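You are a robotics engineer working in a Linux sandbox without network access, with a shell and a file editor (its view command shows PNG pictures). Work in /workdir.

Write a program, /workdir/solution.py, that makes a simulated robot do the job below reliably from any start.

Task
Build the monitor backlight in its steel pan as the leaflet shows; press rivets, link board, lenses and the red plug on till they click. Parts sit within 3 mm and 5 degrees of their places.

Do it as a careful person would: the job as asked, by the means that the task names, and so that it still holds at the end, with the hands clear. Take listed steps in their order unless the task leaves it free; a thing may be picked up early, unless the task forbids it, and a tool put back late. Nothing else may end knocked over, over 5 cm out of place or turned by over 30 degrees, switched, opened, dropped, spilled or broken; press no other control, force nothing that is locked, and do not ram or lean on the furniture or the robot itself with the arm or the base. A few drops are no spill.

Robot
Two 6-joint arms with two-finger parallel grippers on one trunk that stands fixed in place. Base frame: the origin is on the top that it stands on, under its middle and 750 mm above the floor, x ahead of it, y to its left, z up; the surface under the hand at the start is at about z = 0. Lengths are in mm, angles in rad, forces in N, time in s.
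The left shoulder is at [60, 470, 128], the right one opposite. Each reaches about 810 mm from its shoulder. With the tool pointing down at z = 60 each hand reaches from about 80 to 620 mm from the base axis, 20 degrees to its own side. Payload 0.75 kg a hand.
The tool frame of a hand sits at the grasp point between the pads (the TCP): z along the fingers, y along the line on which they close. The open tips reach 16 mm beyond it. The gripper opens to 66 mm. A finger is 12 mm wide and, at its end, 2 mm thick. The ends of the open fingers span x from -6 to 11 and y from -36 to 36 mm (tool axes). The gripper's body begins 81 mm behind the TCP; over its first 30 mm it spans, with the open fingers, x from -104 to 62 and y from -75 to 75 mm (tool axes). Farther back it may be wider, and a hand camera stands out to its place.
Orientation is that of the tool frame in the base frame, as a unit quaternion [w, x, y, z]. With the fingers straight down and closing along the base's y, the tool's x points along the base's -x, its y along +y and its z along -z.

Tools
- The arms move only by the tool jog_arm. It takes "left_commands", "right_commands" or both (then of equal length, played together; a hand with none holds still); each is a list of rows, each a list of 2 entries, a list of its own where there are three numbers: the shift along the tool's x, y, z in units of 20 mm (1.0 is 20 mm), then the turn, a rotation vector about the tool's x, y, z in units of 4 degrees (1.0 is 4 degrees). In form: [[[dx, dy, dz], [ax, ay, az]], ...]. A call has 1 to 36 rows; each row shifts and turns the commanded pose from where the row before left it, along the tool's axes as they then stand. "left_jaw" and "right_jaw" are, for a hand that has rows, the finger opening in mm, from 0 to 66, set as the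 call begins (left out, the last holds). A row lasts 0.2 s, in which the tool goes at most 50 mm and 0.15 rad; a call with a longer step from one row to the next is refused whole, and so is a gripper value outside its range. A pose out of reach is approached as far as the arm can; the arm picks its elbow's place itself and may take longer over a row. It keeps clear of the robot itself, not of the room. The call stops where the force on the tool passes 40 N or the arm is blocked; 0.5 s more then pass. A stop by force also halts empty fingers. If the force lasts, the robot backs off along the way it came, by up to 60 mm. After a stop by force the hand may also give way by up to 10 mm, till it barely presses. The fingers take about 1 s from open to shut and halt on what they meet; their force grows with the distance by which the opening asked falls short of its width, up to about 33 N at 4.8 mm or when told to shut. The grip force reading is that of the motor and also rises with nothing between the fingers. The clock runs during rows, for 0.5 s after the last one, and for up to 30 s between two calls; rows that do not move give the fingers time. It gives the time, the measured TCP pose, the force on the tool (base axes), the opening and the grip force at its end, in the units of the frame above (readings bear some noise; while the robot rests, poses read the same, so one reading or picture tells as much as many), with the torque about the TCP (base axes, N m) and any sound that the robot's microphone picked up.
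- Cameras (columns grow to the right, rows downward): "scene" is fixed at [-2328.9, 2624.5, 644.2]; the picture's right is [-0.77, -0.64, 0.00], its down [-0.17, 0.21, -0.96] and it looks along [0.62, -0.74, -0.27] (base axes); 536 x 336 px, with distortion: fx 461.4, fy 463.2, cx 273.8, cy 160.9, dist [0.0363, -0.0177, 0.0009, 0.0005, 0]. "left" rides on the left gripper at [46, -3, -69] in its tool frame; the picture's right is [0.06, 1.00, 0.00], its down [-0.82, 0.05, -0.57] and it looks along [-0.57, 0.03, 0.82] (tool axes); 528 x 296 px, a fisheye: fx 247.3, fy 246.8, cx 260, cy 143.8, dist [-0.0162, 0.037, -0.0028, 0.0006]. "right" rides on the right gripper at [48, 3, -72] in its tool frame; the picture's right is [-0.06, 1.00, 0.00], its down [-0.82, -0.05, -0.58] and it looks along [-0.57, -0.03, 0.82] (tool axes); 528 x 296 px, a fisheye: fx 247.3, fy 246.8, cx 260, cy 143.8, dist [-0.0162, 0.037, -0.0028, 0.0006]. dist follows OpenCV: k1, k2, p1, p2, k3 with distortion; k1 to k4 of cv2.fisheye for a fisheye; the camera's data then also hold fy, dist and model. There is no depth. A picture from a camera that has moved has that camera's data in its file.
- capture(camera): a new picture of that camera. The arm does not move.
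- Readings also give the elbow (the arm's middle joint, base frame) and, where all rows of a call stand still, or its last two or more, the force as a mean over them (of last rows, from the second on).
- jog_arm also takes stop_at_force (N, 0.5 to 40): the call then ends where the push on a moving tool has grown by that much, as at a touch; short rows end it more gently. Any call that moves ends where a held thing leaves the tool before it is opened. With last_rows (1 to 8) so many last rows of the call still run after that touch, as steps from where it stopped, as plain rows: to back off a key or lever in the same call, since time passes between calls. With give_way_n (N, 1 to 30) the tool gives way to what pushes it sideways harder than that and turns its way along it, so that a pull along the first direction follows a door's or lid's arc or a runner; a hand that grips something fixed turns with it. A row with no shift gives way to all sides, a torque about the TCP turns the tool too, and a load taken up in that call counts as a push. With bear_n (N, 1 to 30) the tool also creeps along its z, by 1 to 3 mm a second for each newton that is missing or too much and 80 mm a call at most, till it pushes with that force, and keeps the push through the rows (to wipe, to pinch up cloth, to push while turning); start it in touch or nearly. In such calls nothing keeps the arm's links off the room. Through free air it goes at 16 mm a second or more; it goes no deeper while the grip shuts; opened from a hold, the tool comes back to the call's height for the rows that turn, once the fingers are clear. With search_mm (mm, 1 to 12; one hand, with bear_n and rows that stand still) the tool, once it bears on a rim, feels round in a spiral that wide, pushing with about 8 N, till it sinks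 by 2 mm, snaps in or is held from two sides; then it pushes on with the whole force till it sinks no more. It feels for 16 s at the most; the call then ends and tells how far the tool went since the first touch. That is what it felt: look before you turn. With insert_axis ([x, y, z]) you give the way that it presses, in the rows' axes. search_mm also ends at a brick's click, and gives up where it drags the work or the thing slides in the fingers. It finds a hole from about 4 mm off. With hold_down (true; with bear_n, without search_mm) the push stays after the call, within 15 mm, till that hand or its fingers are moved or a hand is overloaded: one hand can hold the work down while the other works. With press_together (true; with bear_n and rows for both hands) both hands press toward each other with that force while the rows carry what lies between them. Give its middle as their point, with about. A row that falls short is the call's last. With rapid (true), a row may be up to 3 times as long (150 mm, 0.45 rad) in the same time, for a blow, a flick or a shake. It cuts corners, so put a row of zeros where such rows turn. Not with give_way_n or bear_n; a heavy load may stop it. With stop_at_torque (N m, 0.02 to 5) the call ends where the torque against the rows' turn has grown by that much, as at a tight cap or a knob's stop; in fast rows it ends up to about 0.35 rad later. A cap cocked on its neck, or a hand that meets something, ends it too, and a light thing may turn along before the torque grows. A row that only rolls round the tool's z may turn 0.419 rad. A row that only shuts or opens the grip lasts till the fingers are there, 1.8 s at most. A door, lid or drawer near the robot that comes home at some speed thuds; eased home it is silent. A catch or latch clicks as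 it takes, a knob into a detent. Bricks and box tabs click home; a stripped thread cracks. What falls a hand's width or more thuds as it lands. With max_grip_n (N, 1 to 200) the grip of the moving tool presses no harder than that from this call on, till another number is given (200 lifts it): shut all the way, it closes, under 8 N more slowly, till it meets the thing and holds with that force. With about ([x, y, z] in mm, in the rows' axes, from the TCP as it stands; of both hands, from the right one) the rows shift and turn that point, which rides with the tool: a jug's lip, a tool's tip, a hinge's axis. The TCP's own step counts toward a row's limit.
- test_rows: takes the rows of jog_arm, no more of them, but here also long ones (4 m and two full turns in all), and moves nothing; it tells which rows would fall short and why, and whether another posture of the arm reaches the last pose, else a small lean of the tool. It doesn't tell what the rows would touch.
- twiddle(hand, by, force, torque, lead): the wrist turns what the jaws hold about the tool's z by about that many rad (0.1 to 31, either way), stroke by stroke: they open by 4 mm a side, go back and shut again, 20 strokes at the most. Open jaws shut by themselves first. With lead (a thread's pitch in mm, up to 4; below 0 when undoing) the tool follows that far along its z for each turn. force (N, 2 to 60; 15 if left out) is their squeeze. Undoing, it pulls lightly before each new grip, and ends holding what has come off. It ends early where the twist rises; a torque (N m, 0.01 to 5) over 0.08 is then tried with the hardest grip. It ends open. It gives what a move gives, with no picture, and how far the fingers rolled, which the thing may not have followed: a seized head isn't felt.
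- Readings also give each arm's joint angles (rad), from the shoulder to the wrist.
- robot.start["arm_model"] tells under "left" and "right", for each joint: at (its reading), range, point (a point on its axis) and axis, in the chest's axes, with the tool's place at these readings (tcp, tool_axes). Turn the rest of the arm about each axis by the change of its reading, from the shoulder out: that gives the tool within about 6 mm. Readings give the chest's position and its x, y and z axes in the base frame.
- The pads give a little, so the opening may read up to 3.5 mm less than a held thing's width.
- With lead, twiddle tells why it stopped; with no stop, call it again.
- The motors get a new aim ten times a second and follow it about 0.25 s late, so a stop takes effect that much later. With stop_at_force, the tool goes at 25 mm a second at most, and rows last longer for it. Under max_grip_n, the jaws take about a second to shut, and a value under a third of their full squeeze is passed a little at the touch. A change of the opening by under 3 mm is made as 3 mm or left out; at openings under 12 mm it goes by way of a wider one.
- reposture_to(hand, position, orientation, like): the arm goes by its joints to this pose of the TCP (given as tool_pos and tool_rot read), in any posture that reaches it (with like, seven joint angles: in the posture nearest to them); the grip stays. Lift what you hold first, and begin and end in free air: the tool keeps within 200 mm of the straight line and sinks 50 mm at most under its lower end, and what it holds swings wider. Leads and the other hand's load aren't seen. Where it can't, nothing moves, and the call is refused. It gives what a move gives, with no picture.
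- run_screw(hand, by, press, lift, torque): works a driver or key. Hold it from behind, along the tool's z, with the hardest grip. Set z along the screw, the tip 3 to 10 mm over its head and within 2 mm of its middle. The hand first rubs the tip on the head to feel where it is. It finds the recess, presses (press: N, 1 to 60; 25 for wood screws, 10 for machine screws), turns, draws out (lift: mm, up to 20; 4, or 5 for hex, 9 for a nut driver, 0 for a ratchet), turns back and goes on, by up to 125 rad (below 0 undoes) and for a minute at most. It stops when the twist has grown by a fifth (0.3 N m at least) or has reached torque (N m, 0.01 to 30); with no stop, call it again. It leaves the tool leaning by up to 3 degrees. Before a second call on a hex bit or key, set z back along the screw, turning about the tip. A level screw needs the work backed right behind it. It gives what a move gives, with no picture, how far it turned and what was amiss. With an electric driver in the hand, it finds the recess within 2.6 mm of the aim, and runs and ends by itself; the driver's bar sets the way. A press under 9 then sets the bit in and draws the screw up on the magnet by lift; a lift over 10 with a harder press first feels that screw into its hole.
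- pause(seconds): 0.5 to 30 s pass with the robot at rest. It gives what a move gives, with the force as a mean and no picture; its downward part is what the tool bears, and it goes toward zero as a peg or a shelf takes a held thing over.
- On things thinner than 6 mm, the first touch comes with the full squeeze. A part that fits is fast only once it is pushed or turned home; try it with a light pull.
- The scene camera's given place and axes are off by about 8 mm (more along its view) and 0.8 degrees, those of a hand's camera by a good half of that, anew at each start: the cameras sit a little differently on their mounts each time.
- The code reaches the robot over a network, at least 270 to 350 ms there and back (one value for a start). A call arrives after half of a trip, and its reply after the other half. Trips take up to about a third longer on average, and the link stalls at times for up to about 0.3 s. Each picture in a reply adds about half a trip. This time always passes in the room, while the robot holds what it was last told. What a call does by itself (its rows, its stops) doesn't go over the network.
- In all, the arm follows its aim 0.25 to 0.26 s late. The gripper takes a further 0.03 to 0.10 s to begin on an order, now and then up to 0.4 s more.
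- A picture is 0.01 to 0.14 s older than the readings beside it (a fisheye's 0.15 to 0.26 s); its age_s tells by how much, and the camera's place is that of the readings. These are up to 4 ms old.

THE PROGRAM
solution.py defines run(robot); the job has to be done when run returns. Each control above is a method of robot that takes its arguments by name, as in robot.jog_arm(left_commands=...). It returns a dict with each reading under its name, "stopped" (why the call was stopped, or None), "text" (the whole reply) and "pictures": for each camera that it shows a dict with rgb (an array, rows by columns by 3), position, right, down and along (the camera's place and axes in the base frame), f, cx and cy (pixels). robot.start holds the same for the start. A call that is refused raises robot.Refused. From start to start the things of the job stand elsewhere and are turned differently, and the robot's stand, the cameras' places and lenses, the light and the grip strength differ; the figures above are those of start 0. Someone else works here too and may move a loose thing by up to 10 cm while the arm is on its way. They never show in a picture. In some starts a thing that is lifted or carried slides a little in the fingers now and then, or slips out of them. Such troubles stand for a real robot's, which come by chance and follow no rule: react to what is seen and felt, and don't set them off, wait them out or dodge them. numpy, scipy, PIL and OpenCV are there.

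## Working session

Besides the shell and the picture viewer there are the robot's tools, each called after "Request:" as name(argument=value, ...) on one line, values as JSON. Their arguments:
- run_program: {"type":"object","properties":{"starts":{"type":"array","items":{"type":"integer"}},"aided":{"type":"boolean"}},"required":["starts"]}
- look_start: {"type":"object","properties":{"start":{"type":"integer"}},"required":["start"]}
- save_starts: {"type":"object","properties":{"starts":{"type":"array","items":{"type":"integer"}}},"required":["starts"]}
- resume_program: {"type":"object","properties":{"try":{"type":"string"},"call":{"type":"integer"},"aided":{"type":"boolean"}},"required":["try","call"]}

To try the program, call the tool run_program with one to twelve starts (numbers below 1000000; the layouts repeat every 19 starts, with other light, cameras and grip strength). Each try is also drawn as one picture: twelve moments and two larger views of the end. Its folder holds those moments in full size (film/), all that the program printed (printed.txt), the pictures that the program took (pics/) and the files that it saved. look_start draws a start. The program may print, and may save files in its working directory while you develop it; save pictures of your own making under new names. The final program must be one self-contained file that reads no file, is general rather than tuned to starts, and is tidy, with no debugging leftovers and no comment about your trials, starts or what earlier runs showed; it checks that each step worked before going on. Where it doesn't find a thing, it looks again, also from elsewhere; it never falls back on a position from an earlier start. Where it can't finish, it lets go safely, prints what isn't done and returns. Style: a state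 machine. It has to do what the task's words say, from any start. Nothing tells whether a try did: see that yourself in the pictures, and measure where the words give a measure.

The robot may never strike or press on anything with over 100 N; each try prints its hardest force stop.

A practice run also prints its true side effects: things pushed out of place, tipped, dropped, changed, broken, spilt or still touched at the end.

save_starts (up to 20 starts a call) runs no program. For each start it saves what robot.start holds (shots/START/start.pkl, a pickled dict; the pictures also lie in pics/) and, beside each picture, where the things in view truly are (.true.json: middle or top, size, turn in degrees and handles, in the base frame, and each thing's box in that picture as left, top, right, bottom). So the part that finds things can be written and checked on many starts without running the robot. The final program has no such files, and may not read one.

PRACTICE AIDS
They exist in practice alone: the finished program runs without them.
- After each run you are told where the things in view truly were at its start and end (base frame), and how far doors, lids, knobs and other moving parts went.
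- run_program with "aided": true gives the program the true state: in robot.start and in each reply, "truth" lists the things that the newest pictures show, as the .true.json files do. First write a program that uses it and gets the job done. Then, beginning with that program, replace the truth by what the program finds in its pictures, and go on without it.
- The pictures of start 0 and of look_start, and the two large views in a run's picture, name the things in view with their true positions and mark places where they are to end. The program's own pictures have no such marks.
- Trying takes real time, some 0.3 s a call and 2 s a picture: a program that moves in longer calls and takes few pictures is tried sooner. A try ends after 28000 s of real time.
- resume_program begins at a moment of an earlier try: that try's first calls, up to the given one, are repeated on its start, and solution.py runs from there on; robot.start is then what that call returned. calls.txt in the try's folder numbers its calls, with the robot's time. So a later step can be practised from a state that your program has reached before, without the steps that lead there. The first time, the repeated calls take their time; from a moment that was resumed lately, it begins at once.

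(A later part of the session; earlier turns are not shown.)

```bash
cd /workdir; ls runs/036_start57000 | head; ls runs/036_start57000/pics | wc -l; ls runs/036_start57000/pics | tail -4; sed -n '1,3p;700,703p' runs/036_start57000/calls.txt | cut -c1-600; cat runs/036_start57000/pics/$(ls runs/036_start57000/pics | grep json | tail -1); sed -n '/^class Spy/,/^def harness/p' dev.py; sed -n '/^def replay/,$p' dev.py
```

```text
calls.txt
film
film.png
pics
printed.txt
solution.py
458
963_right.json
963_right.png
998_right.json
998_right.png
1 2.1 s jog_arm
2 3.1 s reposture_to
3 6.8 s jog_arm
700 1279.1 s jog_arm
701 1280.3 s jog_arm
702 1281.3 s reposture_to
703 1282.6 s jog_arm
{"position": [463.8, -95.2, 102.5], "right": [-0.9804, 0.1948, 0.0292], "down": [0.1059, 0.3961, 0.9121], "along": [0.1661, 0.8973, -0.409], "f": 247.3, "cx": 260.0, "cy": 143.8, "fy": 246.8, "dist": [-0.0162, 0.037, -0.0028, 0.0006], "model": "fisheye", "age_s": 0.164}class Spy:
    """counts and records calls, reports sounds and stops"""
    def __init__(s,robot,n=0,record=False):
        s._r=robot; s.n=n; s.start=robot.start; s.Refused=robot.Refused; s.truth=robot.start.get('truth'); s.clock=0; s.rec=open('replies.pkl','wb') if record else None; s.events=[]
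    def __getattr__(s,name):
        def f(**k):
            try: r=getattr(s._r,name)(**k)
            except s.Refused as e: print('   REFUSED',name,e); s.events.append(f'refused@{s.n}'); raise
            s.n+=1
            if name!='capture': s.clock=r.get('clock')
            if r.get('truth'): s.truth=r['truth']
            if s.rec:
                d=dict(r); d['pictures']={c:{**p,'rgb':cv2.imencode('.png',np.asarray(p['rgb']))[1]} for c,p in (r.get('pictures') or {}).items()}; pickle.dump((s.n,name,k,d),s.rec); s.rec.flush()
            ex={k:v for k,v in r.items() if not k.startswith(('left','right','chest')) and k not in('stopped','text','clock','pictures','taken','truth') and v}
            if ex or r['stopped']:
                print(f'   [call {s.n}]',r['stopped'] or '',ex or '')
                if r['stopped'] or ex!={'heard':'snap'}: s.events.append(f"{str(r['stopped'] or ex.get('heard') or ex)[:28]}@{s.n}")
            return r
        return f
@__import__("functools").lru_cache(1)
def replies(d):
    h=open(d+'/replies.pkl','rb'); out=[]
    while True:
        try: out.append(pickle.load(h))
        except Exception: return out
class Replay:
    class Refused(Exception): pass
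    def __init__(s,d,n): s.R=[e for e in replies(d) if e[0]>n]; s.start={}
    def __getattr__(s,name):
        def f(**k):
            while True:
                n,nm,_,r=s.R.pop(0)
                if nm==name: break
                print('   (replay skips',n,nm,')')
            return {**r,"pictures":{c:{**p,"rgb":cv2.imdecode(p["rgb"],1)} for c,p in r["pictures"].items()}}
        return f
class Dumper(pickle.Pickler):
    def persistent_id(s,o):
        if isinstance(o,Spy): return 'robot'
        if isinstance(o,Kind): return o.name
        if o is BODY: return 'BODY'
        if o is FINGER: return 'F1'
        if o is OTHER_FINGER: return 'F2'
        for k in KINDS.values():
            if o is k.solids: return 'S'+k.name
    def reducer_override(s,o):
        if type(o) is Picture:
            d=dict(vars(o)); d.pop('yuv'); d['rgb']=d['rgb'].astype(np.float16); return _pic,(),d,None,None,_setpic
        if type(o) is Ground:
            import zlib; return _ground,(zlib.compress(o.heights.tobytes(),1),)
        return NotImplemented
def _pic(): return Picture.__new__(Picture)
def _setpic(p,d): p.hiding=[]; p.__dict__.update(d); p.rgb=p.rgb.astype(np.float32); p.tint(1)
def _ground(b):
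    import zlib; g=Ground(); g.heights=np.frombuffer(zlib.decompress(b),np.float32).reshape(g.SIZE).copy(); return g
def save(o,f): 
    with open(f,'wb') as h: Dumper(h).dump(o)
def load(f,robot=None):
    class L(pickle.Unpickler):
        def persistent_load(s,i): return robot if i=='robot' else BODY if i=='BODY' else FINGER if i=='F1' else OTHER_FINGER if i=='F2' else KINDS[i] if i in KINDS else KINDS[i[1:]].solids
    return L(open(f,'rb')).load()
def mark(cell,o=None):
    n=cell.link.robot.n; save(cell if o is None else o,f'at{n}.pkl'); print(f'== call {n} t={cell.link.robot.clock}')
def layout(s):
    import lay
    T=lay.things(s%19); O=np.array([t['centre'] for t in T if 'pan' in t['name']][0],float); O[2]=0
    return [(k,np.array(t['centre'])-O,t) for t in T for k,n in ((RIVET,'rivet'),(LINK,'link'),(LENS,'lens'),(PLUG,'plug')) if n in t['name']]
def show(arm,tag='',ref=None):
    t=arm.tip; print(tag,(t[:3,3]-(0 if ref is None else ref[:3,3])).round(2),'w',arm.opening,'F',arm.reading('wrist_force'))
def crop(p,centre,half=40,scale=6,gain=1.0,things=None,gamma=1.0):
    u,v=p.project(np.array(centre,float)); hx,hy=(half,half) if np.isscalar(half) else half
    M=np.array([[scale,0,(hx-u)*scale],[0,scale,(hy-v)*scale]],float)
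    im=cv2.warpAffine(p.rgb[...,::-1].copy(),M,(int(2*hx*scale),int(2*hy*scale)),flags=cv2.INTER_CUBIC)
    im=np.clip(255*(np.clip(im*gain,0,255)/255)**gamma,0,255).astype(np.uint8)
    if things:
        pts=edge_points(p,things,4/scale)[0]; eye=p.frame[:3,3]
        near=cast(eye,unit(pts-eye),list(things)+p.riders())[0]; pts=pts[near*(np.linalg.norm(pts-eye,axis=1)-.6)<1]
        for x,y in p.project(pts)@M[:,:2].T+M[:,2]:
            if 0<=x<im.shape[1]-1 and 0<=y<im.shape[0]-1: im[int(round(y)),int(round(x))]=(0,255,0)
    return im
def grid(ims,cols,out='/workdir/v/a.png'):
    ims=list(ims)
    while len(ims)%cols: ims.append(ims[0]*0)
    cv2.imwrite(out,np.vstack([np.hstack(ims[i:i+cols]) for i in range(0,len(ims),cols)]))
def ortho(p,z,xs,ys,scale=5,gamma=.8,things=None):
    X,Y=np.meshgrid(np.arange(xs[1],xs[0],-1/scale),np.arange(ys[1],ys[0],-1/scale),indexing='ij')
    px=p.project(np.stack([X,Y,0*X+z],-1)); im=p.sample(px,p.rgb)[...,::-1]*p.inside(px)[...,None]
    im=np.ascontiguousarray(np.clip(255*(np.clip(im,0,255)/255)**gamma,0,255).astype(np.uint8))
    for y in np.arange(np.ceil(ys[0]/10)*10,ys[1],10):
        u=int((ys[1]-y)*scale); cv2.line(im,(u,0),(u,8),(0,0,255)); cv2.putText(im,str(int(y)),(u-10,20),0,.35,(0,0,255))
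    return im
WHERE=[None]
def start_number(): return int((WHERE[0] or os.getcwd()).split('start')[-1].split('_')[0])
def origin():
    import lay
    return np.array([t['centre'] for t in lay.things(start_number()%19) if 'pan' in t['name']][0],float)*[1,1,0]
def true_of(c,part,near=None):
    """(true middle - believed middle, true tilt, true yaw) from the newest picture's truth"""
    word={'link board':'link','light bar':'bar'}.get(part.kind.name,part.kind.name); near=part.middle if near is None else near
    T=[t for t in c.link.robot.truth or [] if word in t['name'] and 'centre' in t]
    if not T: return None
    t=min(T,key=lambda t:norm(t['centre']-origin()-near)); return t['centre']-origin()-near,t.get('tilt'),t.get('yaw')
def surveys():
    fs=glob.glob('/workdir/runs/019_start*/at41.pkl')+glob.glob('/workdir/runs/020_start*/at41.pkl')+glob.glob('/workdir/runs/027_start*/at41.pkl')
    return sorted(((int(f.split('start')[1].split('/')[0]),f) for f in fs),key=lambda e:e[0]%19)
_layout=layout
def layout(s):
    extra={9:[(LENS,np.array([106,-106,12.]),{'yaw':0}),(RIVET,np.array([94,-66,13.]),{'yaw':48})],10:[(LENS,np.array([104,-34,12.]),{'yaw':0})],15:[(RIVET,np.array([141,-118,13.]),{'yaw':13})],16:[(RIVET,np.array([95,-102,13.]),{'yaw':-9})]}
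    return _layout(s)+extra.get(s%19,[])

import functools
@functools.lru_cache(None)
def _origin(s):
    import lay
    return np.array([t['centre'] for t in lay.things(s%19) if 'pan' in t['name']][0],float)*[1,1,0]
def origin(): return _origin(start_number())
SHORT=dict(CALIBRATE='',SURVEY='S',CHOOSE='',INSPECT='i',GRASP='g',LAY='L',ALIGN='a',FIT='f',PUSH='u',LINE_UP='~',CHECK='c',PRESS='P',AUDIT='A',RECOVER='R',GIVE_UP='X',FINISH='.')
TRAIL=[]
def hook(saving=True,until=None):
    for st in State:
        def wrapped(job,st=st,f=getattr(Job,st.name.lower())):
            r=job.cell.link.robot; t0=time.process_time()
            if until and until(job,st): raise SystemExit
            if saving and st not in (State.CALIBRATE,State.SURVEY,State.CHOOSE): save((job,st),f'ck{r.n}_{st.name}.pkl')
            print(f"{st.name} {job.part.kind.name if job.part and st not in (State.CHOOSE,State.SURVEY) else ''} n={r.n} t={r.clock}",flush=True); TRAIL.append(SHORT[st.name])
            out=f(job)
            if st is State.CHOOSE and out is State.INSPECT: TRAIL.append(' '+{BAR:'B',RIVET:'R',LINK:'K',LENS:'L',PLUG:'P'}[job.part.kind]+':')
            if st in (State.INSPECT,State.ALIGN,State.CHECK) and job.part:
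                p=job.part; e=true_of(job.cell,p); print('    belief',p.middle.round(1),'tilt',round(np.arccos(np.clip(p.place[2,2],-1,1))/DEG),'truth',e and e[0].round(1),e and e[1],f'cpu {time.process_time()-t0:.1f}')
            if st is State.SURVEY: print('    parts',*[f"{p.kind.name[:4]}({p.middle[0]:.0f},{p.middle[1]:.0f})" for p in job.cell.parts if not p.seated],f'cpu {time.process_time()-t0:.1f}')
            return out
        setattr(Job,st.name.lower(),wrapped)
    _missed=Search.missed
    def missed(s,o): TRAIL.append('-'); return _missed(s,o)
    Search.missed=missed
def harness(robot,ck=None,until=None,skip=()):
def replay(ck,states=1):
    d=os.path.dirname(ck); WHERE[0]=d; n=int(os.path.basename(ck)[2:].split('_')[0]); robot=Spy(Replay(d,n),n); job,st=load(ck,robot)
    job.seen=[]; _look=Cell.look
    def look(c,a): p=_look(c,a); job.seen.append(p); return p
    Cell.look=look
    for _ in range(states): st=getattr(job,st.name.lower())(); print('->',st)
    Cell.look=_look
    return job
def case(kind,s,n): return load(glob.glob(f'/tmp/cases/{kind}_{s}_{n}_*.pkl')[0])
```

```bash
cd /workdir; cat > sheet.py <<'EOF'
"""sheet.py RUN START from to [cols] [scale] [step]: contact sheet of a try's pictures"""
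import sys,glob,cv2,numpy as np,os
d=f'/workdir/runs/{sys.argv[1]}_start{sys.argv[2]}/pics'; a,b=int(sys.argv[3]),int(sys.argv[4]); cols=int(sys.argv[5]) if len(sys.argv)>5 else 4; sc=float(sys.argv[6]) if len(sys.argv)>6 else .75; step=int(sys.argv[7]) if len(sys.argv)>7 else 1
fs=sorted((int(os.path.basename(f).split('_')[0]),f) for f in glob.glob(d+'/*.png') if 'scene' not in f); ims=[]
for n,f in [e for e in fs if a<=e[0]<=b][::step]:
    im=cv2.imread(f)[:,70:450]; im=cv2.resize((255*(im/255.)**.75).astype(np.uint8),None,fx=sc,fy=sc,interpolation=cv2.INTER_AREA); cv2.putText(im,os.path.basename(f)[:-4][:6],(3,14),0,.5,(0,255,255),1); ims.append(im)
while len(ims)%cols: ims.append(ims[0]*0)
cv2.imwrite('/workdir/v/a.png',np.vstack([np.hstack(ims[i:i+cols]) for i in range(0,len(ims),cols)])); print(len(ims))
EOF
for s in 57383 57000 59101; do ls runs/036_start$s/pics | grep png | cut -d_ -f1 | sort -n | awk '$1>450' | tr '\n' ' '; echo; echo; done; python3 sheet.py 036 57383 600 800 6 0.7
```

```text
457 459 461 466 483 494 496 498 504 514 531 534 536 541 561 579 581 583 588 602 613 615 617 621 629 662 664 666 668 670 672 674 676 678 681 683 685 687 689 691 693 695 697 699 702 704 706 708 710 712 714 716 718 720 722 724 727 729 731 733 735 737 739 741 743 745 747 749 752 754 756 758 760 762 764 766 768 770 772 774 776 779 781 783 785 787 789 791 793 795 797 799 801 803 805 808 810 812 814 816 818 820 822 824 826 828 830 832 834 837 839 841 843 845 847 849 851 

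457 476 478 480 485 497 515 517 519 525 535 540 550 573 575 577 582 597 602 612 627 629 631 636 646 662 664 666 672 682 700 702 704 706 712 738 740 742 744 746 748 750 759 784 786 788 793 800 824 826 828 833 840 868 870 872 877 884 907 909 911 916 923 947 949 951 956 963 998 1000 1002 1006 1014 1042 1044 1046 1050 1058 1090 1092 1094 1098 1105 1127 1129 1131 1135 1142 1178 1180 1182 1186 1193 1218 1220 1222 1226 1235 1257 1259 1261 1265 1272 1302 1304 1306 1310 1317 1346 1348 1350 1354 1362 1392 1394 1396 1400 1408 1437 1439 1441 1445 1452 1477 1479 1481 1485 1492 1525 1527 1529 1533 1540 1561 1563 1565 1569 1577 1609 1611 1613 1617 1624 1649 1651 1653 1658 1665 

461 473 475 477 482 497 510 513 515 517 522 551 553 555 557 565 580 647 711 729 751 753 755 757 759 761 763 770 799 801 803 807 812 833 846 848 850 853 858 870 872 874 876 881 892 960 1020 1025 1041 1043 1045 1047 1052 1085 1087 1089 1091 1099 1115 1154 1158 1160 1162 1164 

78
```

View /workdir/v/a.png

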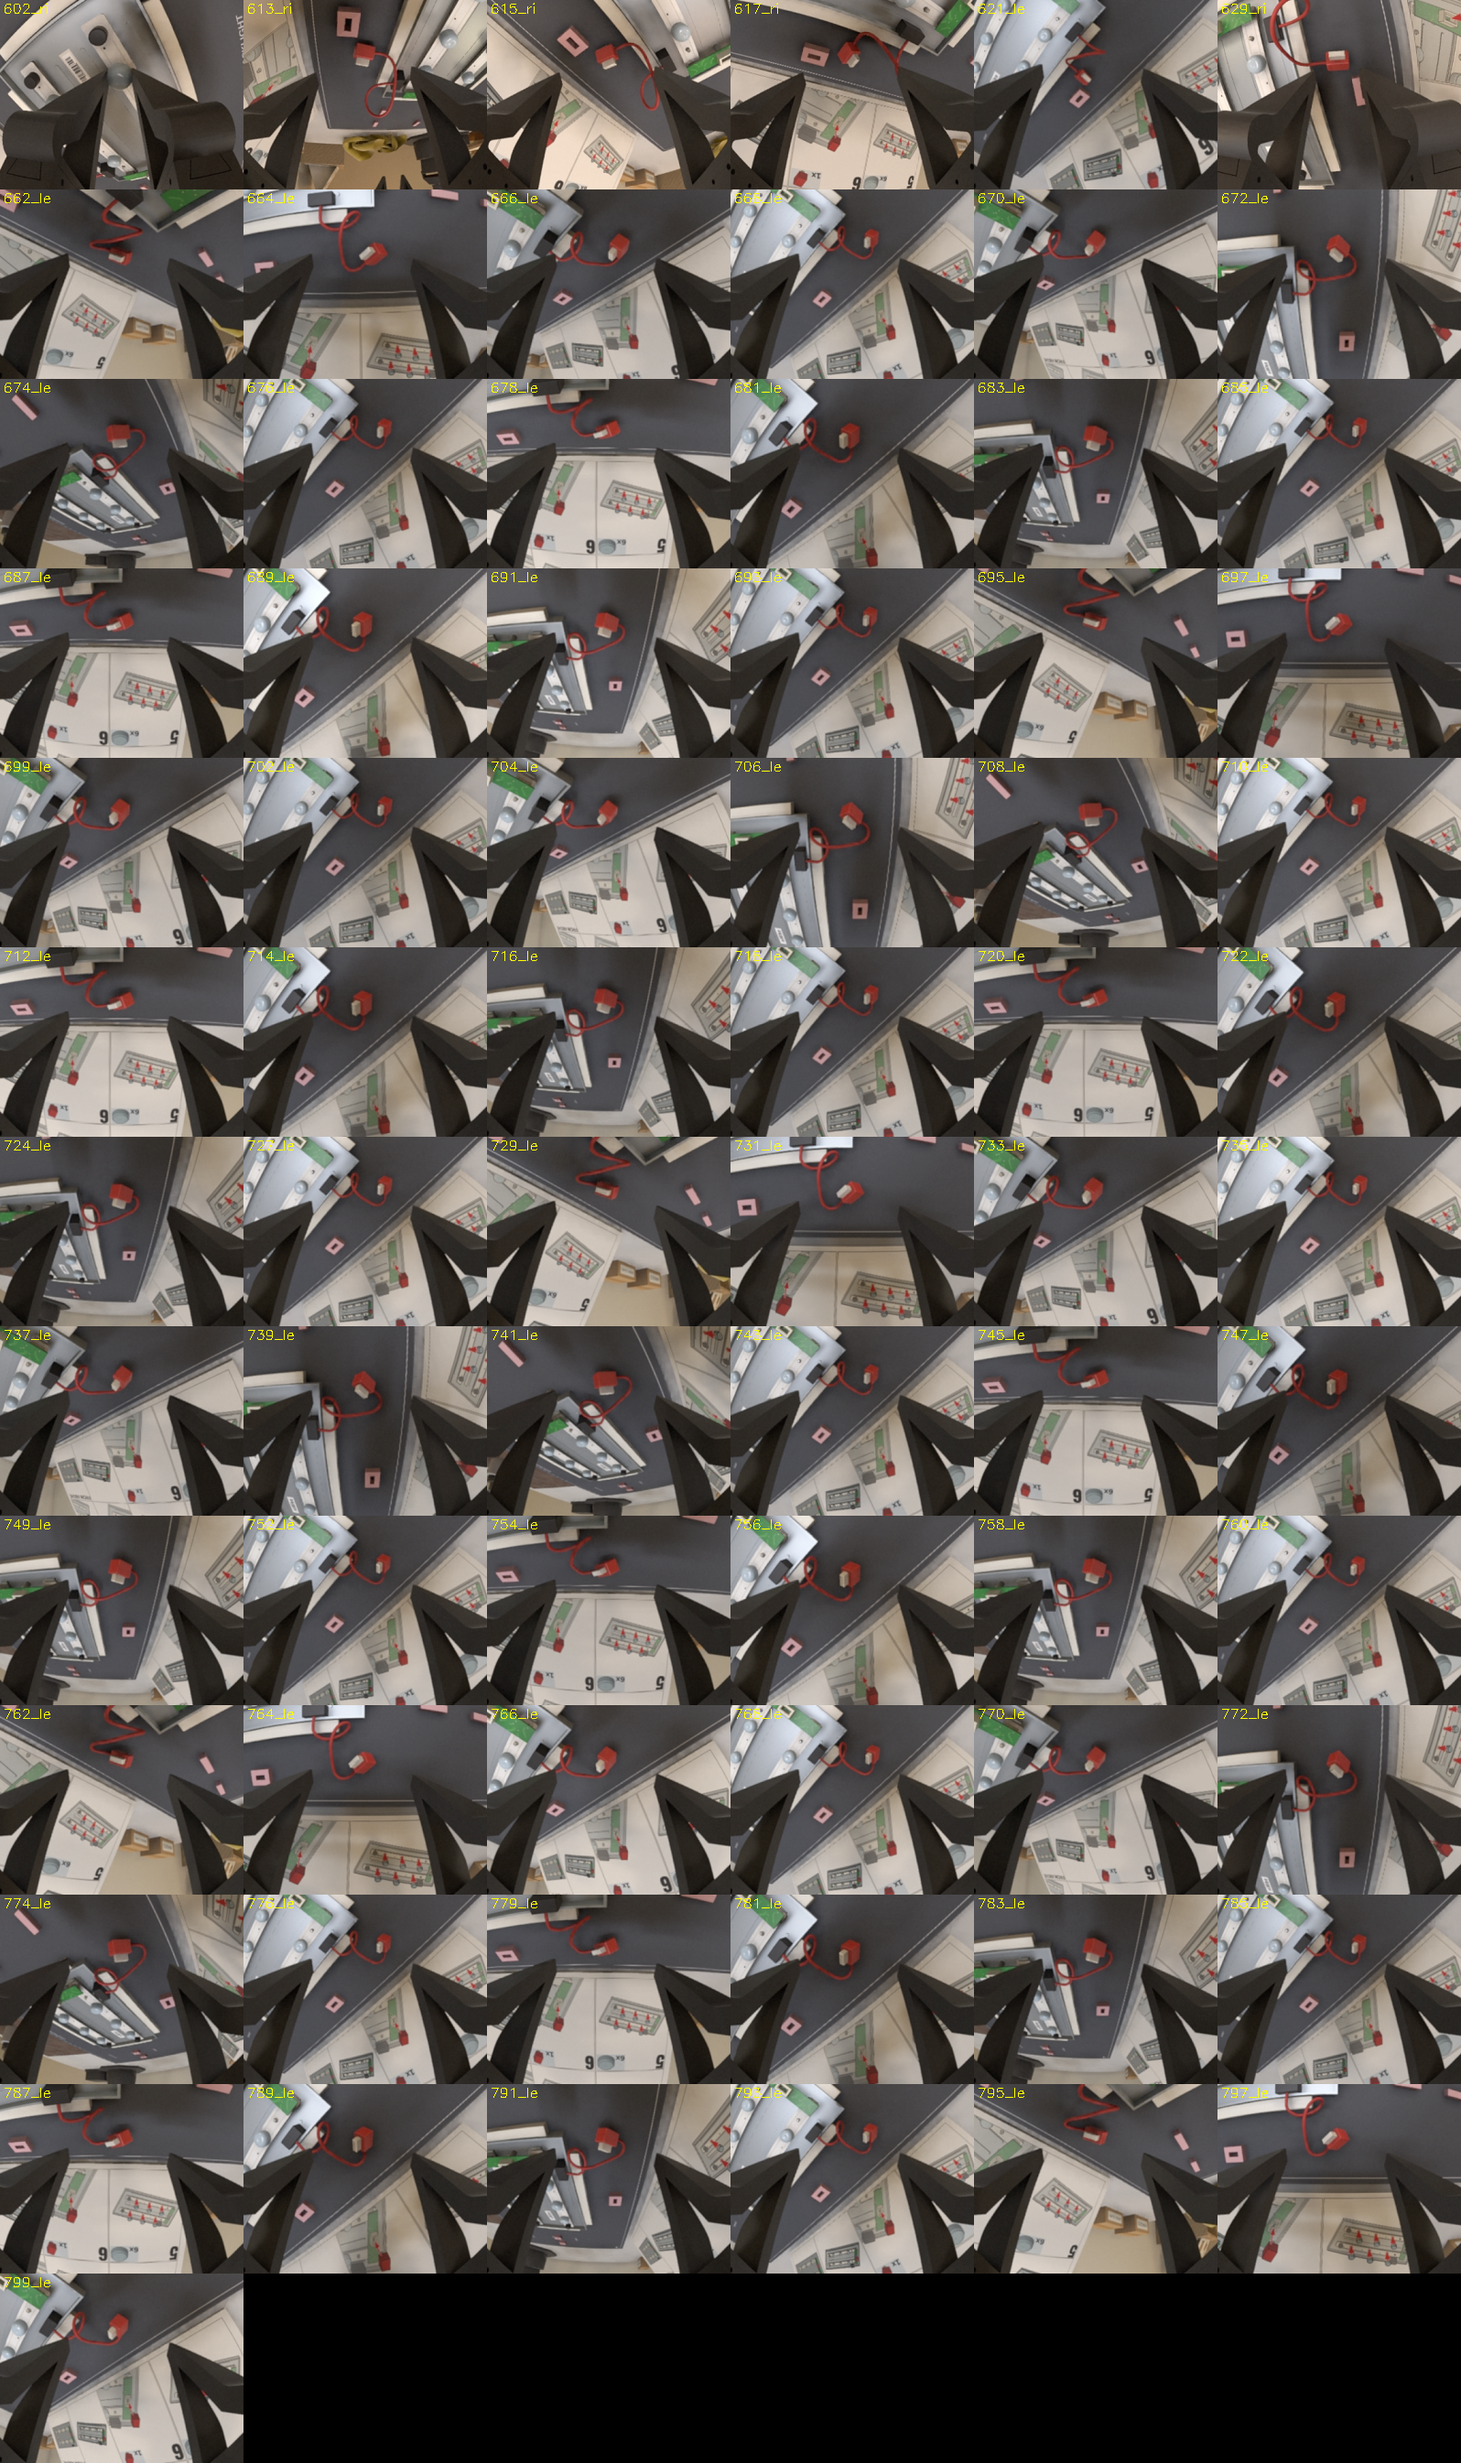

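```bash
cd /workdir; python3 sheet.py 036 57000 700 930 7 0.58
```

```text
35
```

View /workdir/v/a.png

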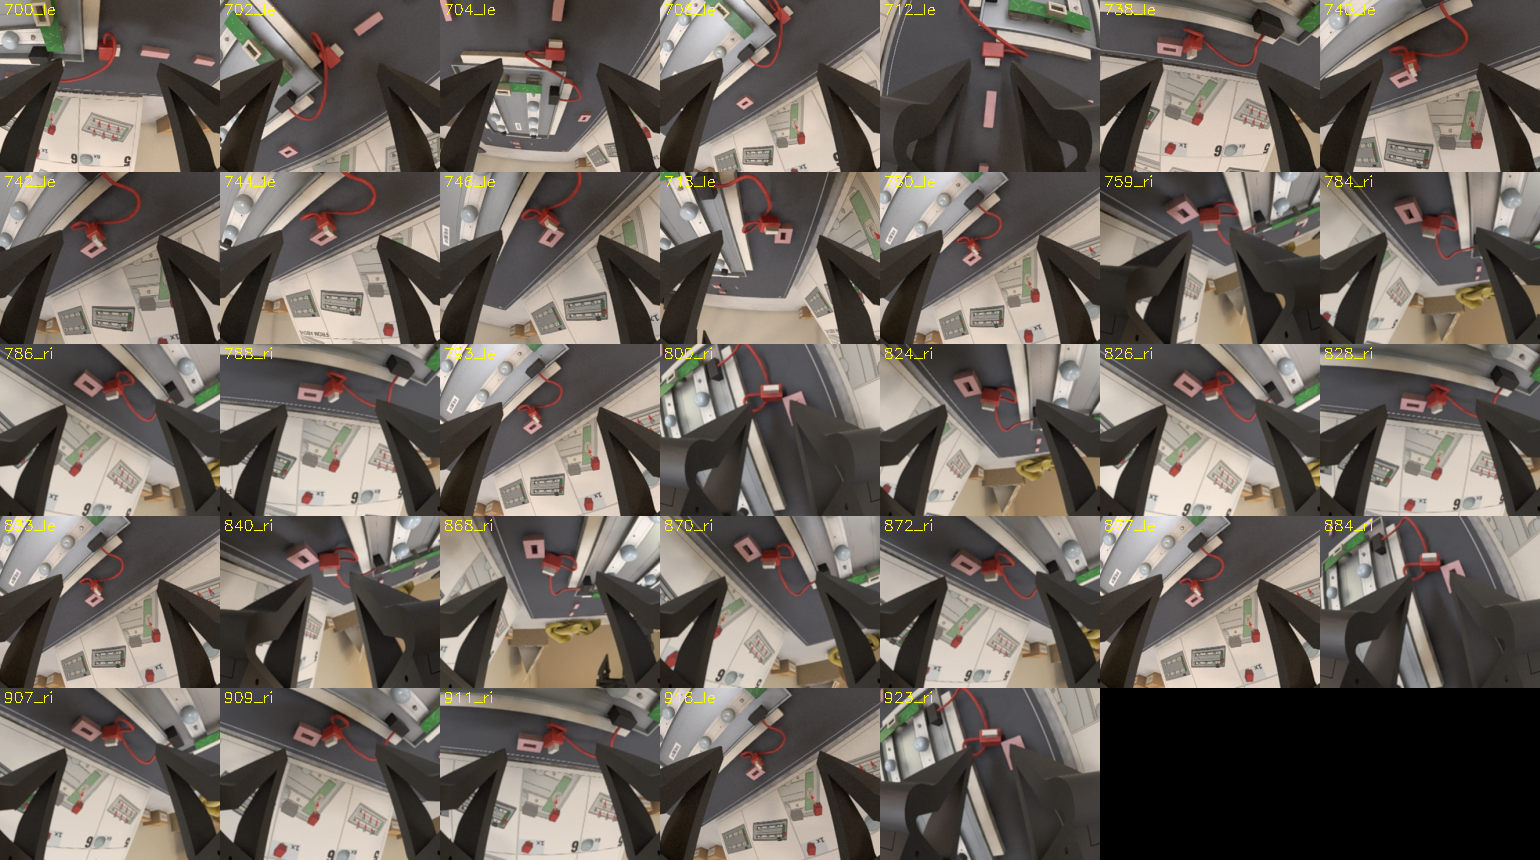

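```bash
cd /workdir; cat src/h_plan.py
```

```text
from g_parts import *
# ---------------------------------------------------------------- planning grasps and ways

TRAVEL = 58.0           # the fingertips' height between places
WALL = -575.0           # how far to the right the upper arm may swing
APEX = OUTLET + (19, 0, 85)     # the highest point on the plug's way
CORD_ROOM = peg(70, 85, 75, 0, 60, "any")       # where the cord may stand up; higher, once the plug is in the pan
REGRASP = 4.0           # the cost of putting a part down on the way
SPOTS = [(-120, y) for y in range(-250, 131, 50)] + [(x, y) for x in (-60, 0, 60, 110) for y in (-165, -210, -280)]
PLUG_SPOTS = [(x, y) for x in range(-20, 131, 25) for y in range(-50, 181, 22) if norm((x, y) - OUTLET[:2]) < 125]


class Ground:
    """The height of things as seen from above, in cells of a millimetre, also widened by some margins."""
    CORNER, SIZE = np.array([-420, -660]), np.array([800, 1320])

    def __init__(self, things=(), under=None):
        self.heights = np.zeros(self.SIZE, np.float32) if under is None else under.heights.copy()
        self.widened = {}
        for solids, place in things:
            for solid in solids:
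                self.add(solid, place)

    def add(self, solid, place):
        corners = apply(place, solid.points)[:, :2] - self.CORNER
        low, high = (np.clip(v, 0, self.SIZE).astype(int) for v in (corners.min(0), corners.max(0) + 2))
        xs, ys = (np.arange(low[k], high[k]) + self.CORNER[k] for k in (0, 1))
        top, bottom = np.full((len(xs), len(ys)), np.inf), -np.inf
        for plane in solid.planes:
            normal = place[:3, :3] @ plane[:3]
            level = normal @ place[:3, 3] - plane[3] - normal[0] * xs[:, None] - normal[1] * ys
            if normal[2] > -1e-4:
                top = np.minimum(top, level / max(normal[2], 1e-4))
            else:
                bottom = np.maximum(bottom, level / normal[2])
        patch = self.heights[low[0]:high[0], low[1]:high[1]]
        patch[:] = np.maximum(patch, np.where(top >= bottom, top, 0))

    def height(self, points, margin=0):
        if margin not in self.widened:
            disc = cv2.getStructuringElement(cv2.MORPH_ELLIPSE, (2 * abs(margin) + 1,) * 2)
            self.widened[margin] = (cv2.dilate if margin > 0 else cv2.erode)(self.heights, disc)
        cells = np.clip((points[..., :2] - self.CORNER + 0.5).astype(int), 0, self.SIZE - 1)
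        return self.widened[margin][cells[..., 0], cells[..., 1]]

    def gap(self, points, margin):
        """How high the lowest of the points is above what lies within the margin of it."""
        return (points[..., 2] - self.height(points, margin)).min(-1)


def surroundings(arms):
    """Room that is not the hands': the leaflet and cartons behind the kit, the wall, and the robot's stand."""
    leaflet = Solid([(x, y, z) for x, z in ((168, 0), (380, 0), (380, 292)) for y in (-216, 236)], "white")
    things = [([leaflet, box((255, 380), (-660, 660), (0, 90), "any"), box((-420, 380), (-660, -620), (0, 900), "any"),
                box((-130, 150), (345, 660), (0, 85), "any")], np.eye(4))]
    for arm in arms:
        x, y, _ = arm.shoulder
        things.append(([box((x - 105, x + 105), (y - 105, y + 105), (0, 50), "any"),
                        box((x - 70, x + 70), (y - 70, y + 70), (0, 175), "any"),
                        box((-100, 90), (-470, 470), (0, 30), "any"), box((-60, 45), (-70, 70), (0, 900), "any")],
                       arm.base))
    return things


def raised(tips, height=TRAVEL):
    return shifted(tips, np.maximum(height - tips[..., 2, 3], 12)[..., None] * EZ)


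def strain(arm, tips):
    """How awkward these poses are for the arm; infinite where it cannot take them."""
    q = arm.joints_for(tips)
    corner = apply(arm.base, arm.shoulder + 300 * np.sin(q[..., 1, None]) * about(2, arm.sign * q[..., 0])[..., 0])
    cost = (3 * np.maximum(0.95 - q[..., 2], 0) + 3 * np.maximum(0.6 - q[..., 4], 0)
            + 3 * np.maximum(q[..., 4] - 1.95, 0) + 0.12 * q[..., 3] ** 2 + 0.04 * q[..., 5] ** 2
            + 0.03 * np.maximum(WALL + 20 - corner[..., 1], 0))
    return np.where(np.all((q > JOINT_LOW) & (q < JOINT_HIGH), -1) & (corner[..., 1] > WALL), cost, np.inf)


def rate_hand(arm, ground, tips, rolled=False):
    """The cost of coming straight down to each of these poses, leaving aside what the fingers meet."""
    costs = np.full(tips.shape[:-2], np.inf)
    lean = np.arctan2(tips[..., 2, 0], -tips[..., 2, 2])
    able = (lean < STEEPEST) & (lean > FLATTEST) & (np.abs(tips[..., 2, 1]) < (0.6 if rolled else 0.3))
    some = tips[able]
    above = raised(some)
    cost = np.maximum(strain(arm, some), strain(arm, above)) + 0.7 * lean[able] ** 2 + 20 * some[:, 2, 1] ** 2
    cost[np.abs(arm.joints_for(some) - arm.joints_for(above)).max(-1, initial=0) > 0.6] = np.inf
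    near = np.isfinite(cost)
    gap = ground.gap(spread_out(some[near], BODY_POINTS), 8)
    cost[near] += np.where(gap > 3, 0.06 * np.maximum(18 - gap, 0), np.inf)
    costs[able] = cost
    return costs


def finger_gap(ground, tips, openings, margin):
    return ground.gap(spread_out(tips, FINGER_POINTS + FINGER_WAYS * openings[..., None, None]), margin)


def has_room(arm, ground, tip):
    """Whether the hand, with its fingers as they are, can take this pose."""
    return bool(np.isfinite(strain(arm, tip[None])[0]) and ground.gap(apply(tip, BODY_POINTS), 3) > 0
                and finger_gap(ground, tip, np.array(arm.opening + 1), 0) > -1)


def crowding(gaps, picking):
    """The cost of fingers that have these gaps under them; to pick a part up they may, at need, be stopped short."""
    return np.where(gaps > 0.3, 0, np.where(gaps > (-12 if picking else 0), REGRASP - 0.6 * gaps, np.inf))


def arch(start, end, shares):
    """Points on the plug's way from one point to another: up over the cord's outlet, where the cord hangs free."""
    shares = np.asarray(shares)[..., None]
    bulge = APEX - (start + end) / 2
    return start + (end - start) * shares + bulge * 4 * shares * (1 - shares)


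class CordNearby(Ground):
    """The heights of the cord around another part."""

    def snags(self, tips, shut, wide):
        return sum(0.1 * np.clip(-finger_gap(self, tips, opening, 2), 0, 12) for opening in (shut + 2, wide))


class Cord:
    """The cord's points from the plug to the pan. It is soft, but springs back to its curls."""

    def __init__(self, points):
        self.points = points

    @property
    def over_pan(self):
        return bool(np.all(np.abs(self.points[:, :2]) < (52, 110), 1).any())

    def snags(self, tips, shut, wide):
        """The cost of fingers that come along their own axis and hit the cord, or get into a loop of it."""
        points = np.linspace(self.points[1:-9], self.points[2:-8], 2, endpoint=False, axis=1).reshape(-1, 3)
        x, y, z = np.moveaxis((points - tips[:, None, :3, 3]) @ tips[:, :3, :3], -1, 0)
        shut, wide, y = shut[:, None] / 2, wide[:, None] / 2, np.abs(y)
        between = (x[:, 1:] * x[:, :-1] < 0) & ((y < wide + 1 - 0.2 * z) & (z < -1))[:, 1:]
        inside = np.min([-z, 4.95 - 0.196 * z - x, 4.95 - 0.356 * z + x, y - shut, wide + 1.6 - 0.445 * z - y], 0)
        return 3.0 * (between.sum(1) % 2) + np.sqrt(np.clip(inside.max(1) + 1.5, 0, 9))

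    def carried(self, start, ends, ground):
        """The cord after the plug has been carried to each of these poses, and how much more it is bent (rad).

        It is taken for a chain whose joints bend as little as they can.
        """
        links = np.diff(self.points[::-2], axis=0)
        turns = Rotation.from_matrix(ends[:, :3, :3] @ start[:3, :3].T).as_rotvec()
        bends, count = np.zeros((len(ends), *links.shape)), len(links)
        for share in np.minimum(np.arange(1, 25) / 16, 1):
            frames = rotations_of(bends)
            for k in range(1, count):
                frames[:, k] = frames[:, k - 1] @ frames[:, k]
            steps = (frames @ links[..., None])[..., 0]
            nodes = self.points[-1] + np.cumsum(steps, 1)
            axes = np.swapaxes(frames, -1, -2)
            levers = (nodes[:, :, None] - (nodes - steps)[:, None]) * np.tri(count)[..., None]
            slopes = np.cross(axes[:, None], levers[..., None, :]).reshape(len(ends), count, -1, 3)
            sunk = (ground.height(nodes, -2) + 1.5 - nodes[..., 2])[:, 2:-1]
            twist = rotations_of(share * turns) @ np.swapaxes(frames[:, -1], -1, -2)
            rows = np.concatenate([0.3 * np.swapaxes(slopes[:, -1], 1, 2),
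                                   4 * axes.reshape(len(ends), -1, 3).swapaxes(1, 2),
                                   0.1 * slopes[:, 2:-1, :, 2] * (sunk > -0.5)[..., None]], 1)
            misses = np.c_[0.3 * (arch(self.points[0], spread_out(ends, ROOT[None])[:, 0], share) - nodes[:, -1]),
                           4 * Rotation.from_matrix(twist).as_rotvec(), 0.1 * np.maximum(sunk, 0)]
            pull = np.swapaxes(rows, 1, 2) @ misses[..., None] - bends.reshape(len(ends), -1, 1)
            bends += np.linalg.solve(np.swapaxes(rows, 1, 2) @ rows + 2 * np.eye(3 * count), pull).reshape(bends.shape)
        points = np.linspace(nodes - steps, nodes, 2, endpoint=False, axis=2).reshape(len(ends), -1, 3)
        cords = [Cord(each[::-1]) for each in np.concatenate([points, nodes[:, -1:]], 1)]
        return cords, np.sqrt(count * np.sum(bends ** 2, (1, 2)))


class Options:
    """For each grasp of a part that lies in a given way: its cost to one arm, and the best pose of the fingers."""

    def __init__(self, arm, kind, place, ground, fingers_too=True, own=None, cord=None):
        tips = kind.equals(place)[:, None] @ kind.grasps
        costs = rate_hand(arm, ground, tips, rolled=kind is PLUG)
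        openings = np.broadcast_to(kind.widths + 7, costs.shape).copy()
        able = np.isfinite(costs)
        if fingers_too and able.any():
            some, shut, cost = tips[able], openings[able] - 7, costs[able]
            cost += crowding(finger_gap(ground, some, shut, 1), own)
            tried = []
            for spare, price in ((13, 0.0), (9, 0.15), (6, 0.4)):
                tried.append(price + crowding(finger_gap(own or ground, some, shut + spare, 1), own)
                             + 0.6 * (finger_gap(ground, some, shut + spare, 3) < 0.3)
                             + (cord.snags(some, shut, shut + spare) if cord else 0))
            costs[able], openings[able] = cost + np.min(tried, 0), shut + np.array([13, 9, 6])[np.argmin(tried, 0)]
        best = costs.argmin(0), np.arange(len(kind.grasps))
        self.costs, self.tips, self.openings = costs[best], tips[best], openings[best]
        q = arm.joints_for(self.tips).T
        self.winds = (q[0] - q[5] - q[3] * np.cos(q[4])) * (kind is PLUG)


def winding(starts, ends):
    """The cost to each arm of turning the plug from one place to the next, which winds its cord round the fingers."""
    turn = np.abs([start.winds - end.winds for start, end in zip(starts, ends)])
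    return 0.3 * turn + 2 * np.maximum(turn - 3.6, 0)


class Move:
    """One carry: which arm takes the part how, and where it leaves it."""

    def __init__(self, arm, part, grasp, start, end, final, cost):
        self.arm, self.part, self.final, self.cost = arm, part, final, cost
        self.grasp, self.width = part.kind.grasps[grasp], part.kind.widths[grasp]
        self.pick, self.opening, self.release = start.tips[grasp], start.openings[grasp], end.openings[grasp]
        self.target = end.tips[grasp] @ inv(self.grasp)


def spare_places(kind, ground):
    """Ways to lay a part down on free spots of the board."""
    places = []
    for spot in PLUG_SPOTS if kind is PLUG else SPOTS:
        for rest in kind.rests[:2] if kind is PLUG else kind.rests:
            upright = not kind.turns and abs(rest[2, 2]) > 0.9
            for turn in [0] if upright else np.arange(12) * np.pi / 6:
                place = pose((*spot, BOARD_TOP), about(2, turn)) @ rest
                if ground.height(apply(place, kind.points), 13).max() < BOARD_TOP + 0.5:
                    places.append(place)
    return places


def plan_move(arms, part, seat, ground, cord=None, direct=True, stops=True):
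    """The first carry on the cheapest way to the seat, with stops on the board where one grasp will not do."""
    kind, own = part.kind, Ground([part.thing], ground)
    starts = [Options(arm, kind, part.place, ground, own=own, cord=cord) for arm in arms]
    ends = [Options(arm, kind, seat, ground) for arm in arms]
    first = np.array([start.costs for start in starts]) + kind.costs
    for side, tip in part.shunned:
        for row, arm, start in zip(first, arms, starts):
            row += (arm.side == side) * 2.0 * (np.abs(start.tips[:, :3, :3] - tip[:3, :3]).max((1, 2)) < 0.4)
    last = np.array([end.costs for end in ends])
    total = first + last + winding(starts, ends) + (0 if direct else np.inf)
    a, g = np.unravel_index(total.argmin(), total.shape)
    move = Move(arms[a], part, g, starts[a], ends[a], True, total[a, g])
    places = spare_places(kind, ground) if stops and move.cost > REGRASP + 1 else []
    if places:
        far = np.array([0.002 * norm(place[:3, 3] - part.middle)
                        + sum(1.2 * (norm(rotvec(inv(old) @ place)) < 0.7) + 0.4 * (norm((old - place)[:3, 3]) < 20)
                              for old in part.laid) for place in places])
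        cords = [None] * len(places)
        if kind is PLUG:
            cords, bends = cord.carried(part.place, np.array(places), ground)
            far += 0.5 * bends + [3 * each.over_pan for each in cords]
        halts = [[Options(arm, kind, place, ground, kind is PLUG, cord=each) for arm in arms]
                 for place, each in zip(places, cords)]
        costs = np.array([[option.costs for option in halt] for halt in halts])
        onward = (costs + kind.costs + last + [winding(halt, ends) for halt in halts]).min((1, 2))
        for _ in range(2):
            arriving = (costs + onward[:, None, None] + REGRASP + 2 * (kind is PLUG)).min(0)
            onward = np.minimum(onward, (costs + kind.costs + arriving).min((1, 2)))
        total = first + costs + [winding(starts, halt) for halt in halts] + (onward + far)[:, None, None] + REGRASP
        s, a, g = np.unravel_index(total.argmin(), total.shape)
        if total[s, a, g] < move.cost:
            move = Move(arms[a], part, g, starts[a], halts[s][a], False, total[s, a, g])
    return move if np.isfinite(move.cost) else None


class Search:
    """Where a seat is likeliest to be, given the taps that missed it.

    A held part may have pitched between the pads, so its foot is least sure across the line on which they close.
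    """
    STEP = 0.2

    def __init__(self, kind, tip, width):
        xs = np.arange(-5, 5.01, self.STEP)
        self.offsets, self.capture, self.odds = np.stack(np.meshgrid(xs, xs), -1), kind.capture, 0
        pitched = 0.085 * (kind.core[2] - kind.points[:, 2].min()) * unit(np.cross(tip[:3, 1], EZ))[:2]
        for share, scale in ((1, width), (0.06, 2 * width)):
            weight = np.linalg.inv(0.5 ** 2 * np.eye(2) + np.outer(pitched, pitched)) / scale ** 2
            self.odds += share * np.exp(-0.5 * np.sum(self.offsets @ weight * self.offsets, -1))

    def best(self):
        hits = cv2.GaussianBlur(self.odds, (0, 0), np.hypot(0.5 * self.capture, 0.4) / self.STEP)
        return self.offsets[np.unravel_index(hits.argmax(), hits.shape)]

    def missed(self, offsets):
        for offset in offsets:
            self.odds *= 1 - 0.7 / (1 + (np.linalg.norm(self.offsets - offset, axis=-1) / self.capture) ** 6)
```

```bash
cd /workdir; sed -n 30,200p src/g_parts.py
```

```text
    turns: the turns about its z that leave it looking the same (0 for any);
    rests: the turns about its x at which it lies still on a table;
    capture: by how much it may miss its seat and still slide in.
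    Heights above its seat: at entry it is just clear of it; below caught it has found the way in;
    at engaged it stays till it is pushed; below firm it can be let go and pressed from above.
    forces: those with which it is pushed home, one after the other.
    """

    def __init__(self, name, solids, count, turns, rests, capture=0.0, heights=(0, 0, 0, 0), forces=()):
        self.name, self.solids, self.count, self.turns, self.capture = name, solids, count, turns, capture
        (self.entry, self.caught, self.engaged, self.firm), self.forces = heights, forces
        edges = [ends for s in solids for ends in s.points[s.edges[s.sharp, :2]]]
        self.points = np.vstack([np.linspace(a, b, 2 + int(norm(b - a) / 3)) for a, b in edges]
                                + [s.points for s in solids])
        self.points = self.points[np.unique(self.points.round(1), axis=0, return_index=True)[1]]
        self.middle = (self.points.min(0) + self.points.max(0)) / 2
        self.core, self.reach = solids[0].centre, np.linalg.norm(self.points - self.middle, axis=1).max()
        self.rests = [self.lying(about(0, angle * DEG)) for angle in rests]
        self.grasps, self.widths, self.costs = np.zeros((0, 4, 4)), np.zeros(0), np.zeros(0)

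    def lying(self, rotation):
        """Its pose with this rotation, its middle over the origin and its lowest point at height 0."""
        middle = rotation @ self.middle
        return pose((-middle[0], -middle[1], -(self.points @ rotation[2]).min()), rotation)

    def allow(self, frame, width, face, leans, cost=0.0, deepest=4.0, avoid=(), floors=None):
        """Adds grasps that close along the frame's y, on two faces of this size that lie width apart.

        Each goes as deep as the table and the part itself let it.
        """
        patch = apply(frame, [(x * face[0], 0, z * face[1]) for x in np.linspace(-0.5, 0.5, 13)
                              for z in np.linspace(-0.5, 0.5, 15)])
        fingers_open = FINGER_POINTS + FINGER_WAYS * (width + 2.5)
        for lean in leans:
            rotation = frame[:3, :3] @ pointing(0, lean * DEG)
            under = [rest for rest in (self.rests if floors is None else floors) if rest[2, :3] @ rotation[:, 2] < -0.6]
            options = []
            for side in np.arange(-4, 4.1, 1.0):
                for depth in np.arange(deepest, -5, -0.5):
                    tip = pose(patch.mean(0) + rotation @ (side, 0, depth), rotation)
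                    points = apply(tip, fingers_open)
                    if (all(apply(rest, points)[:, 2].min() > 1.2 for rest in under)
                            and all(solid.distance(points).min() > 0.9 for solid in self.solids + list(avoid))):
                        x, _, z = apply(inv(tip), patch).T
                        covered = np.mean((z < -0.7) & (x < 4.2 - 0.196 * z) & (x > -4.2 + 0.356 * z))
                        options.append((0.15 / (covered + 0.01) + 0.03 * abs(side), len(options), tip))
                        break
            if options and min(options)[0] < 1.6:
                self.grasps = np.r_[self.grasps, [min(options)[2]]]
                self.widths, self.costs = np.r_[self.widths, width], np.r_[self.costs, cost + min(options)[0]]

    def way_out(self, tip):
        """The way by which the fingers come and go: from above, or along themselves where they may be under a cord."""
        return -tip[:3, 2] / max(-tip[2, 2], 0.7) if self is PLUG else EZ

    def equals(self, place):
        """The poses that look the same as this one; of a round part that lies, those with a level y."""
        if self.turns:
            return place @ turned(2, np.arange(self.turns) * 2 * np.pi / self.turns)
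        level = np.arctan2(place[2, 1], place[2, 0])
        return place @ turned(2, level + np.arange(24) * np.pi / 12)


PAN = Kind("pan", pan_shape(), 1, 1, ())
BAR = Kind("light bar", bar_shape(), 2, 1, (0,), 0.8, (6.3, 3.1, 0.0, 2.0), (11,))
RIVET = Kind("rivet", rivet_shape(), 2, 0, (90, 180), 0.7, (7.0, 5.0, 3.7, 2.0), (11, 17, 23))
LINK = Kind("link board", link_shape(), 1, 2, (0, 63.4, 105), 1.0, (5.6, 3.4, 1.1, 2.4), (16, 23))
LENS = Kind("lens", lens_shape(), 6, 0, (0, 90, 180), 1.6, (3.1, 2.8, 1.2, 2.4), (16, 23))
PLUG = Kind("plug", plug_shape(), 1, 1, (90, -90, 180), 0.9, (6.8, 5.3, 3.8, 3.8), (16, 23, 30))
CORD_ROOT = Solid([ROOT + (x, 1.3 * np.cos(t), 1.3 * np.sin(t))
                   for x in (0, 7) for t in np.arange(8) * np.pi / 4], "red")


def list_grasps():
    every, upper, steep = range(-180, 180, 10), range(-90, 91, 10), range(-40, 41, 10)
    sideways, endways = about(2, np.pi / 2), about(0, np.pi / 2)
    for turn in (sideways, sideways.T):
        for y, cost in ((18.0, 0.0), (-37.0, 0.2)):
            BAR.allow(pose((0, y, 1.5), turn), 18.4, (8, 3), range(-20, 21, 10), cost, 2.8, floors=[])
            BAR.allow(pose((0, y, 1.5), turn), 18.4, (8, 3), [0], 1.5, 0.9, floors=[])
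    for kind, width, middle, height in ((RIVET, 11.6, 4.5, 8.4), (LENS, 16.8, 3.65, 6.7)):
        kind.allow(pose(middle * EZ), width, (0, height), every,
                   floors=[np.eye(4)] + [rest @ turned(2, a) for rest in kind.rests for a in (np.pi / 2, -np.pi / 2)])
        for turn in (sideways @ endways, sideways @ endways.T):
            for side in (-3.5, 0, 3.5):
                kind.allow(pose(kind.middle + side * turn[:, 0], turn), np.ptp(kind.points[:, 2]), (3, 3), [0],
                           1.0 + 0.2 * abs(side), 3.0, floors=[])
    LINK.allow(pose(5.85 * EZ), 10.8, (18, 7.7), steep)
    LINK.allow(pose(5.85 * EZ, sideways), 18.2, (10.6, 7.7), upper, 0.3,
               floors=[rest @ turned(2, a) for rest in LINK.rests for a in (0, np.pi)])
    for turn in (np.eye(3), about(2, np.pi)):
        floors = [np.eye(4)] + PLUG.rests
        PLUG.allow(pose(PLUG.core, turn), 11.8, (17.8, 12.7), steep, avoid=[CORD_ROOT], floors=floors[:1])
        PLUG.allow(pose(PLUG.core, turn @ sideways), 17.8, (11, 12.7), every, avoid=[CORD_ROOT], floors=floors)
    for turn in (endways, endways.T):
        PLUG.allow(pose(PLUG.middle, turn), 19.5, (12, 4), range(-180, 180, 20), 1.0, avoid=[CORD_ROOT])


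list_grasps()


class Part:
    def __init__(self, kind, place, seated=False):
        self.kind, self.place, self.seated = kind, place, seated
        self.home = False           # it has clicked
        self.shunned = []           # (hand, pose of the fingers) of the grasps that went wrong
        self.laid = []              # the poses in which it has been laid down

    @property
    def middle(self):
        return apply(self.place, self.kind.middle)

    @property
    def thing(self):
        return self.kind.solids, self.place

    @property
    def in_pan(self):
        return bool(np.all(np.abs(apply(self.place, self.kind.points)[:, :2]) < (68, 115), 1).any())


class Seat:
    """Where a part belongs, on the part in another seat."""

    def __init__(self, kind, on, position, part=None):
        self.kind, self.on, self.position, self.part = kind, on, position, part
        self.tried = False          # a part has been brought here

    @property
    def place(self):
        place = self.on.part.place @ pose(self.position)
        return place if place[0, 0] > 0 else place @ turned(2, np.pi)

    @property
    def drawn(self):
        """Its pose if all that bears it sat exactly as drawn."""
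        return self.on.drawn @ pose(self.position) if self.on else self.part.place

    @property
    def astray(self):
        """How far along x it is from where it is drawn."""
        return (self.place - self.drawn)[0, 3]

    def like(self, place):
        """The seat's pose, turned about its z to be as near to this pose as the part's shape allows."""
        between = self.place[:3, :3].T @ place[:3, :3]
        turn = np.arctan2(between[1, 0] - between[0, 1], between[0, 0] + between[1, 1])
        return self.place @ turned(2, turn - wrap(turn, 2 * np.pi / self.kind.turns) if self.kind.turns else turn)

    def holds(self, place):
        """Whether a part with this pose is in the seat, pressed home or not."""
        off = inv(self.like(place)) @ place
        corners = apply(off, self.kind.points) - self.kind.points
        return bool(np.linalg.norm(corners[:, :2], axis=1).max() < (4.5 if self.kind is PLUG else 2.6)
                    and corners[:, 2].min() > -2.6 and corners[:, 2].max() < self.kind.firm + 0.7)


def swung(place, shift):
    """A bar's pose after it has swung on its pin till its rivet hole has shifted by so much."""
    pin = pose((0, PIN_Y, 0))
    return place @ pin @ turned(2, shift / (PIN_Y - BOSS_Y)) @ inv(pin)


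def list_seats(pan):
    """The seats in the leaflet's order; of the lenses, those that are hardest to reach come first."""
    jig = Seat(PAN, None, (0, 0, 0), pan)
    bars = [Seat(BAR, jig, (x, 0, BAR_LEVEL)) for x in (RIB_X, -RIB_X)]
    link = Seat(LINK, jig, (0, BLADE_Y, 25))
    return (bars + [Seat(RIVET, bar, (0, BOSS_Y, 3)) for bar in bars] + [link]
            + [Seat(LENS, bar, (0, y, 3)) for y in LED_YS for bar in bars] + [Seat(PLUG, link, (0, 0, 9.8))])
```

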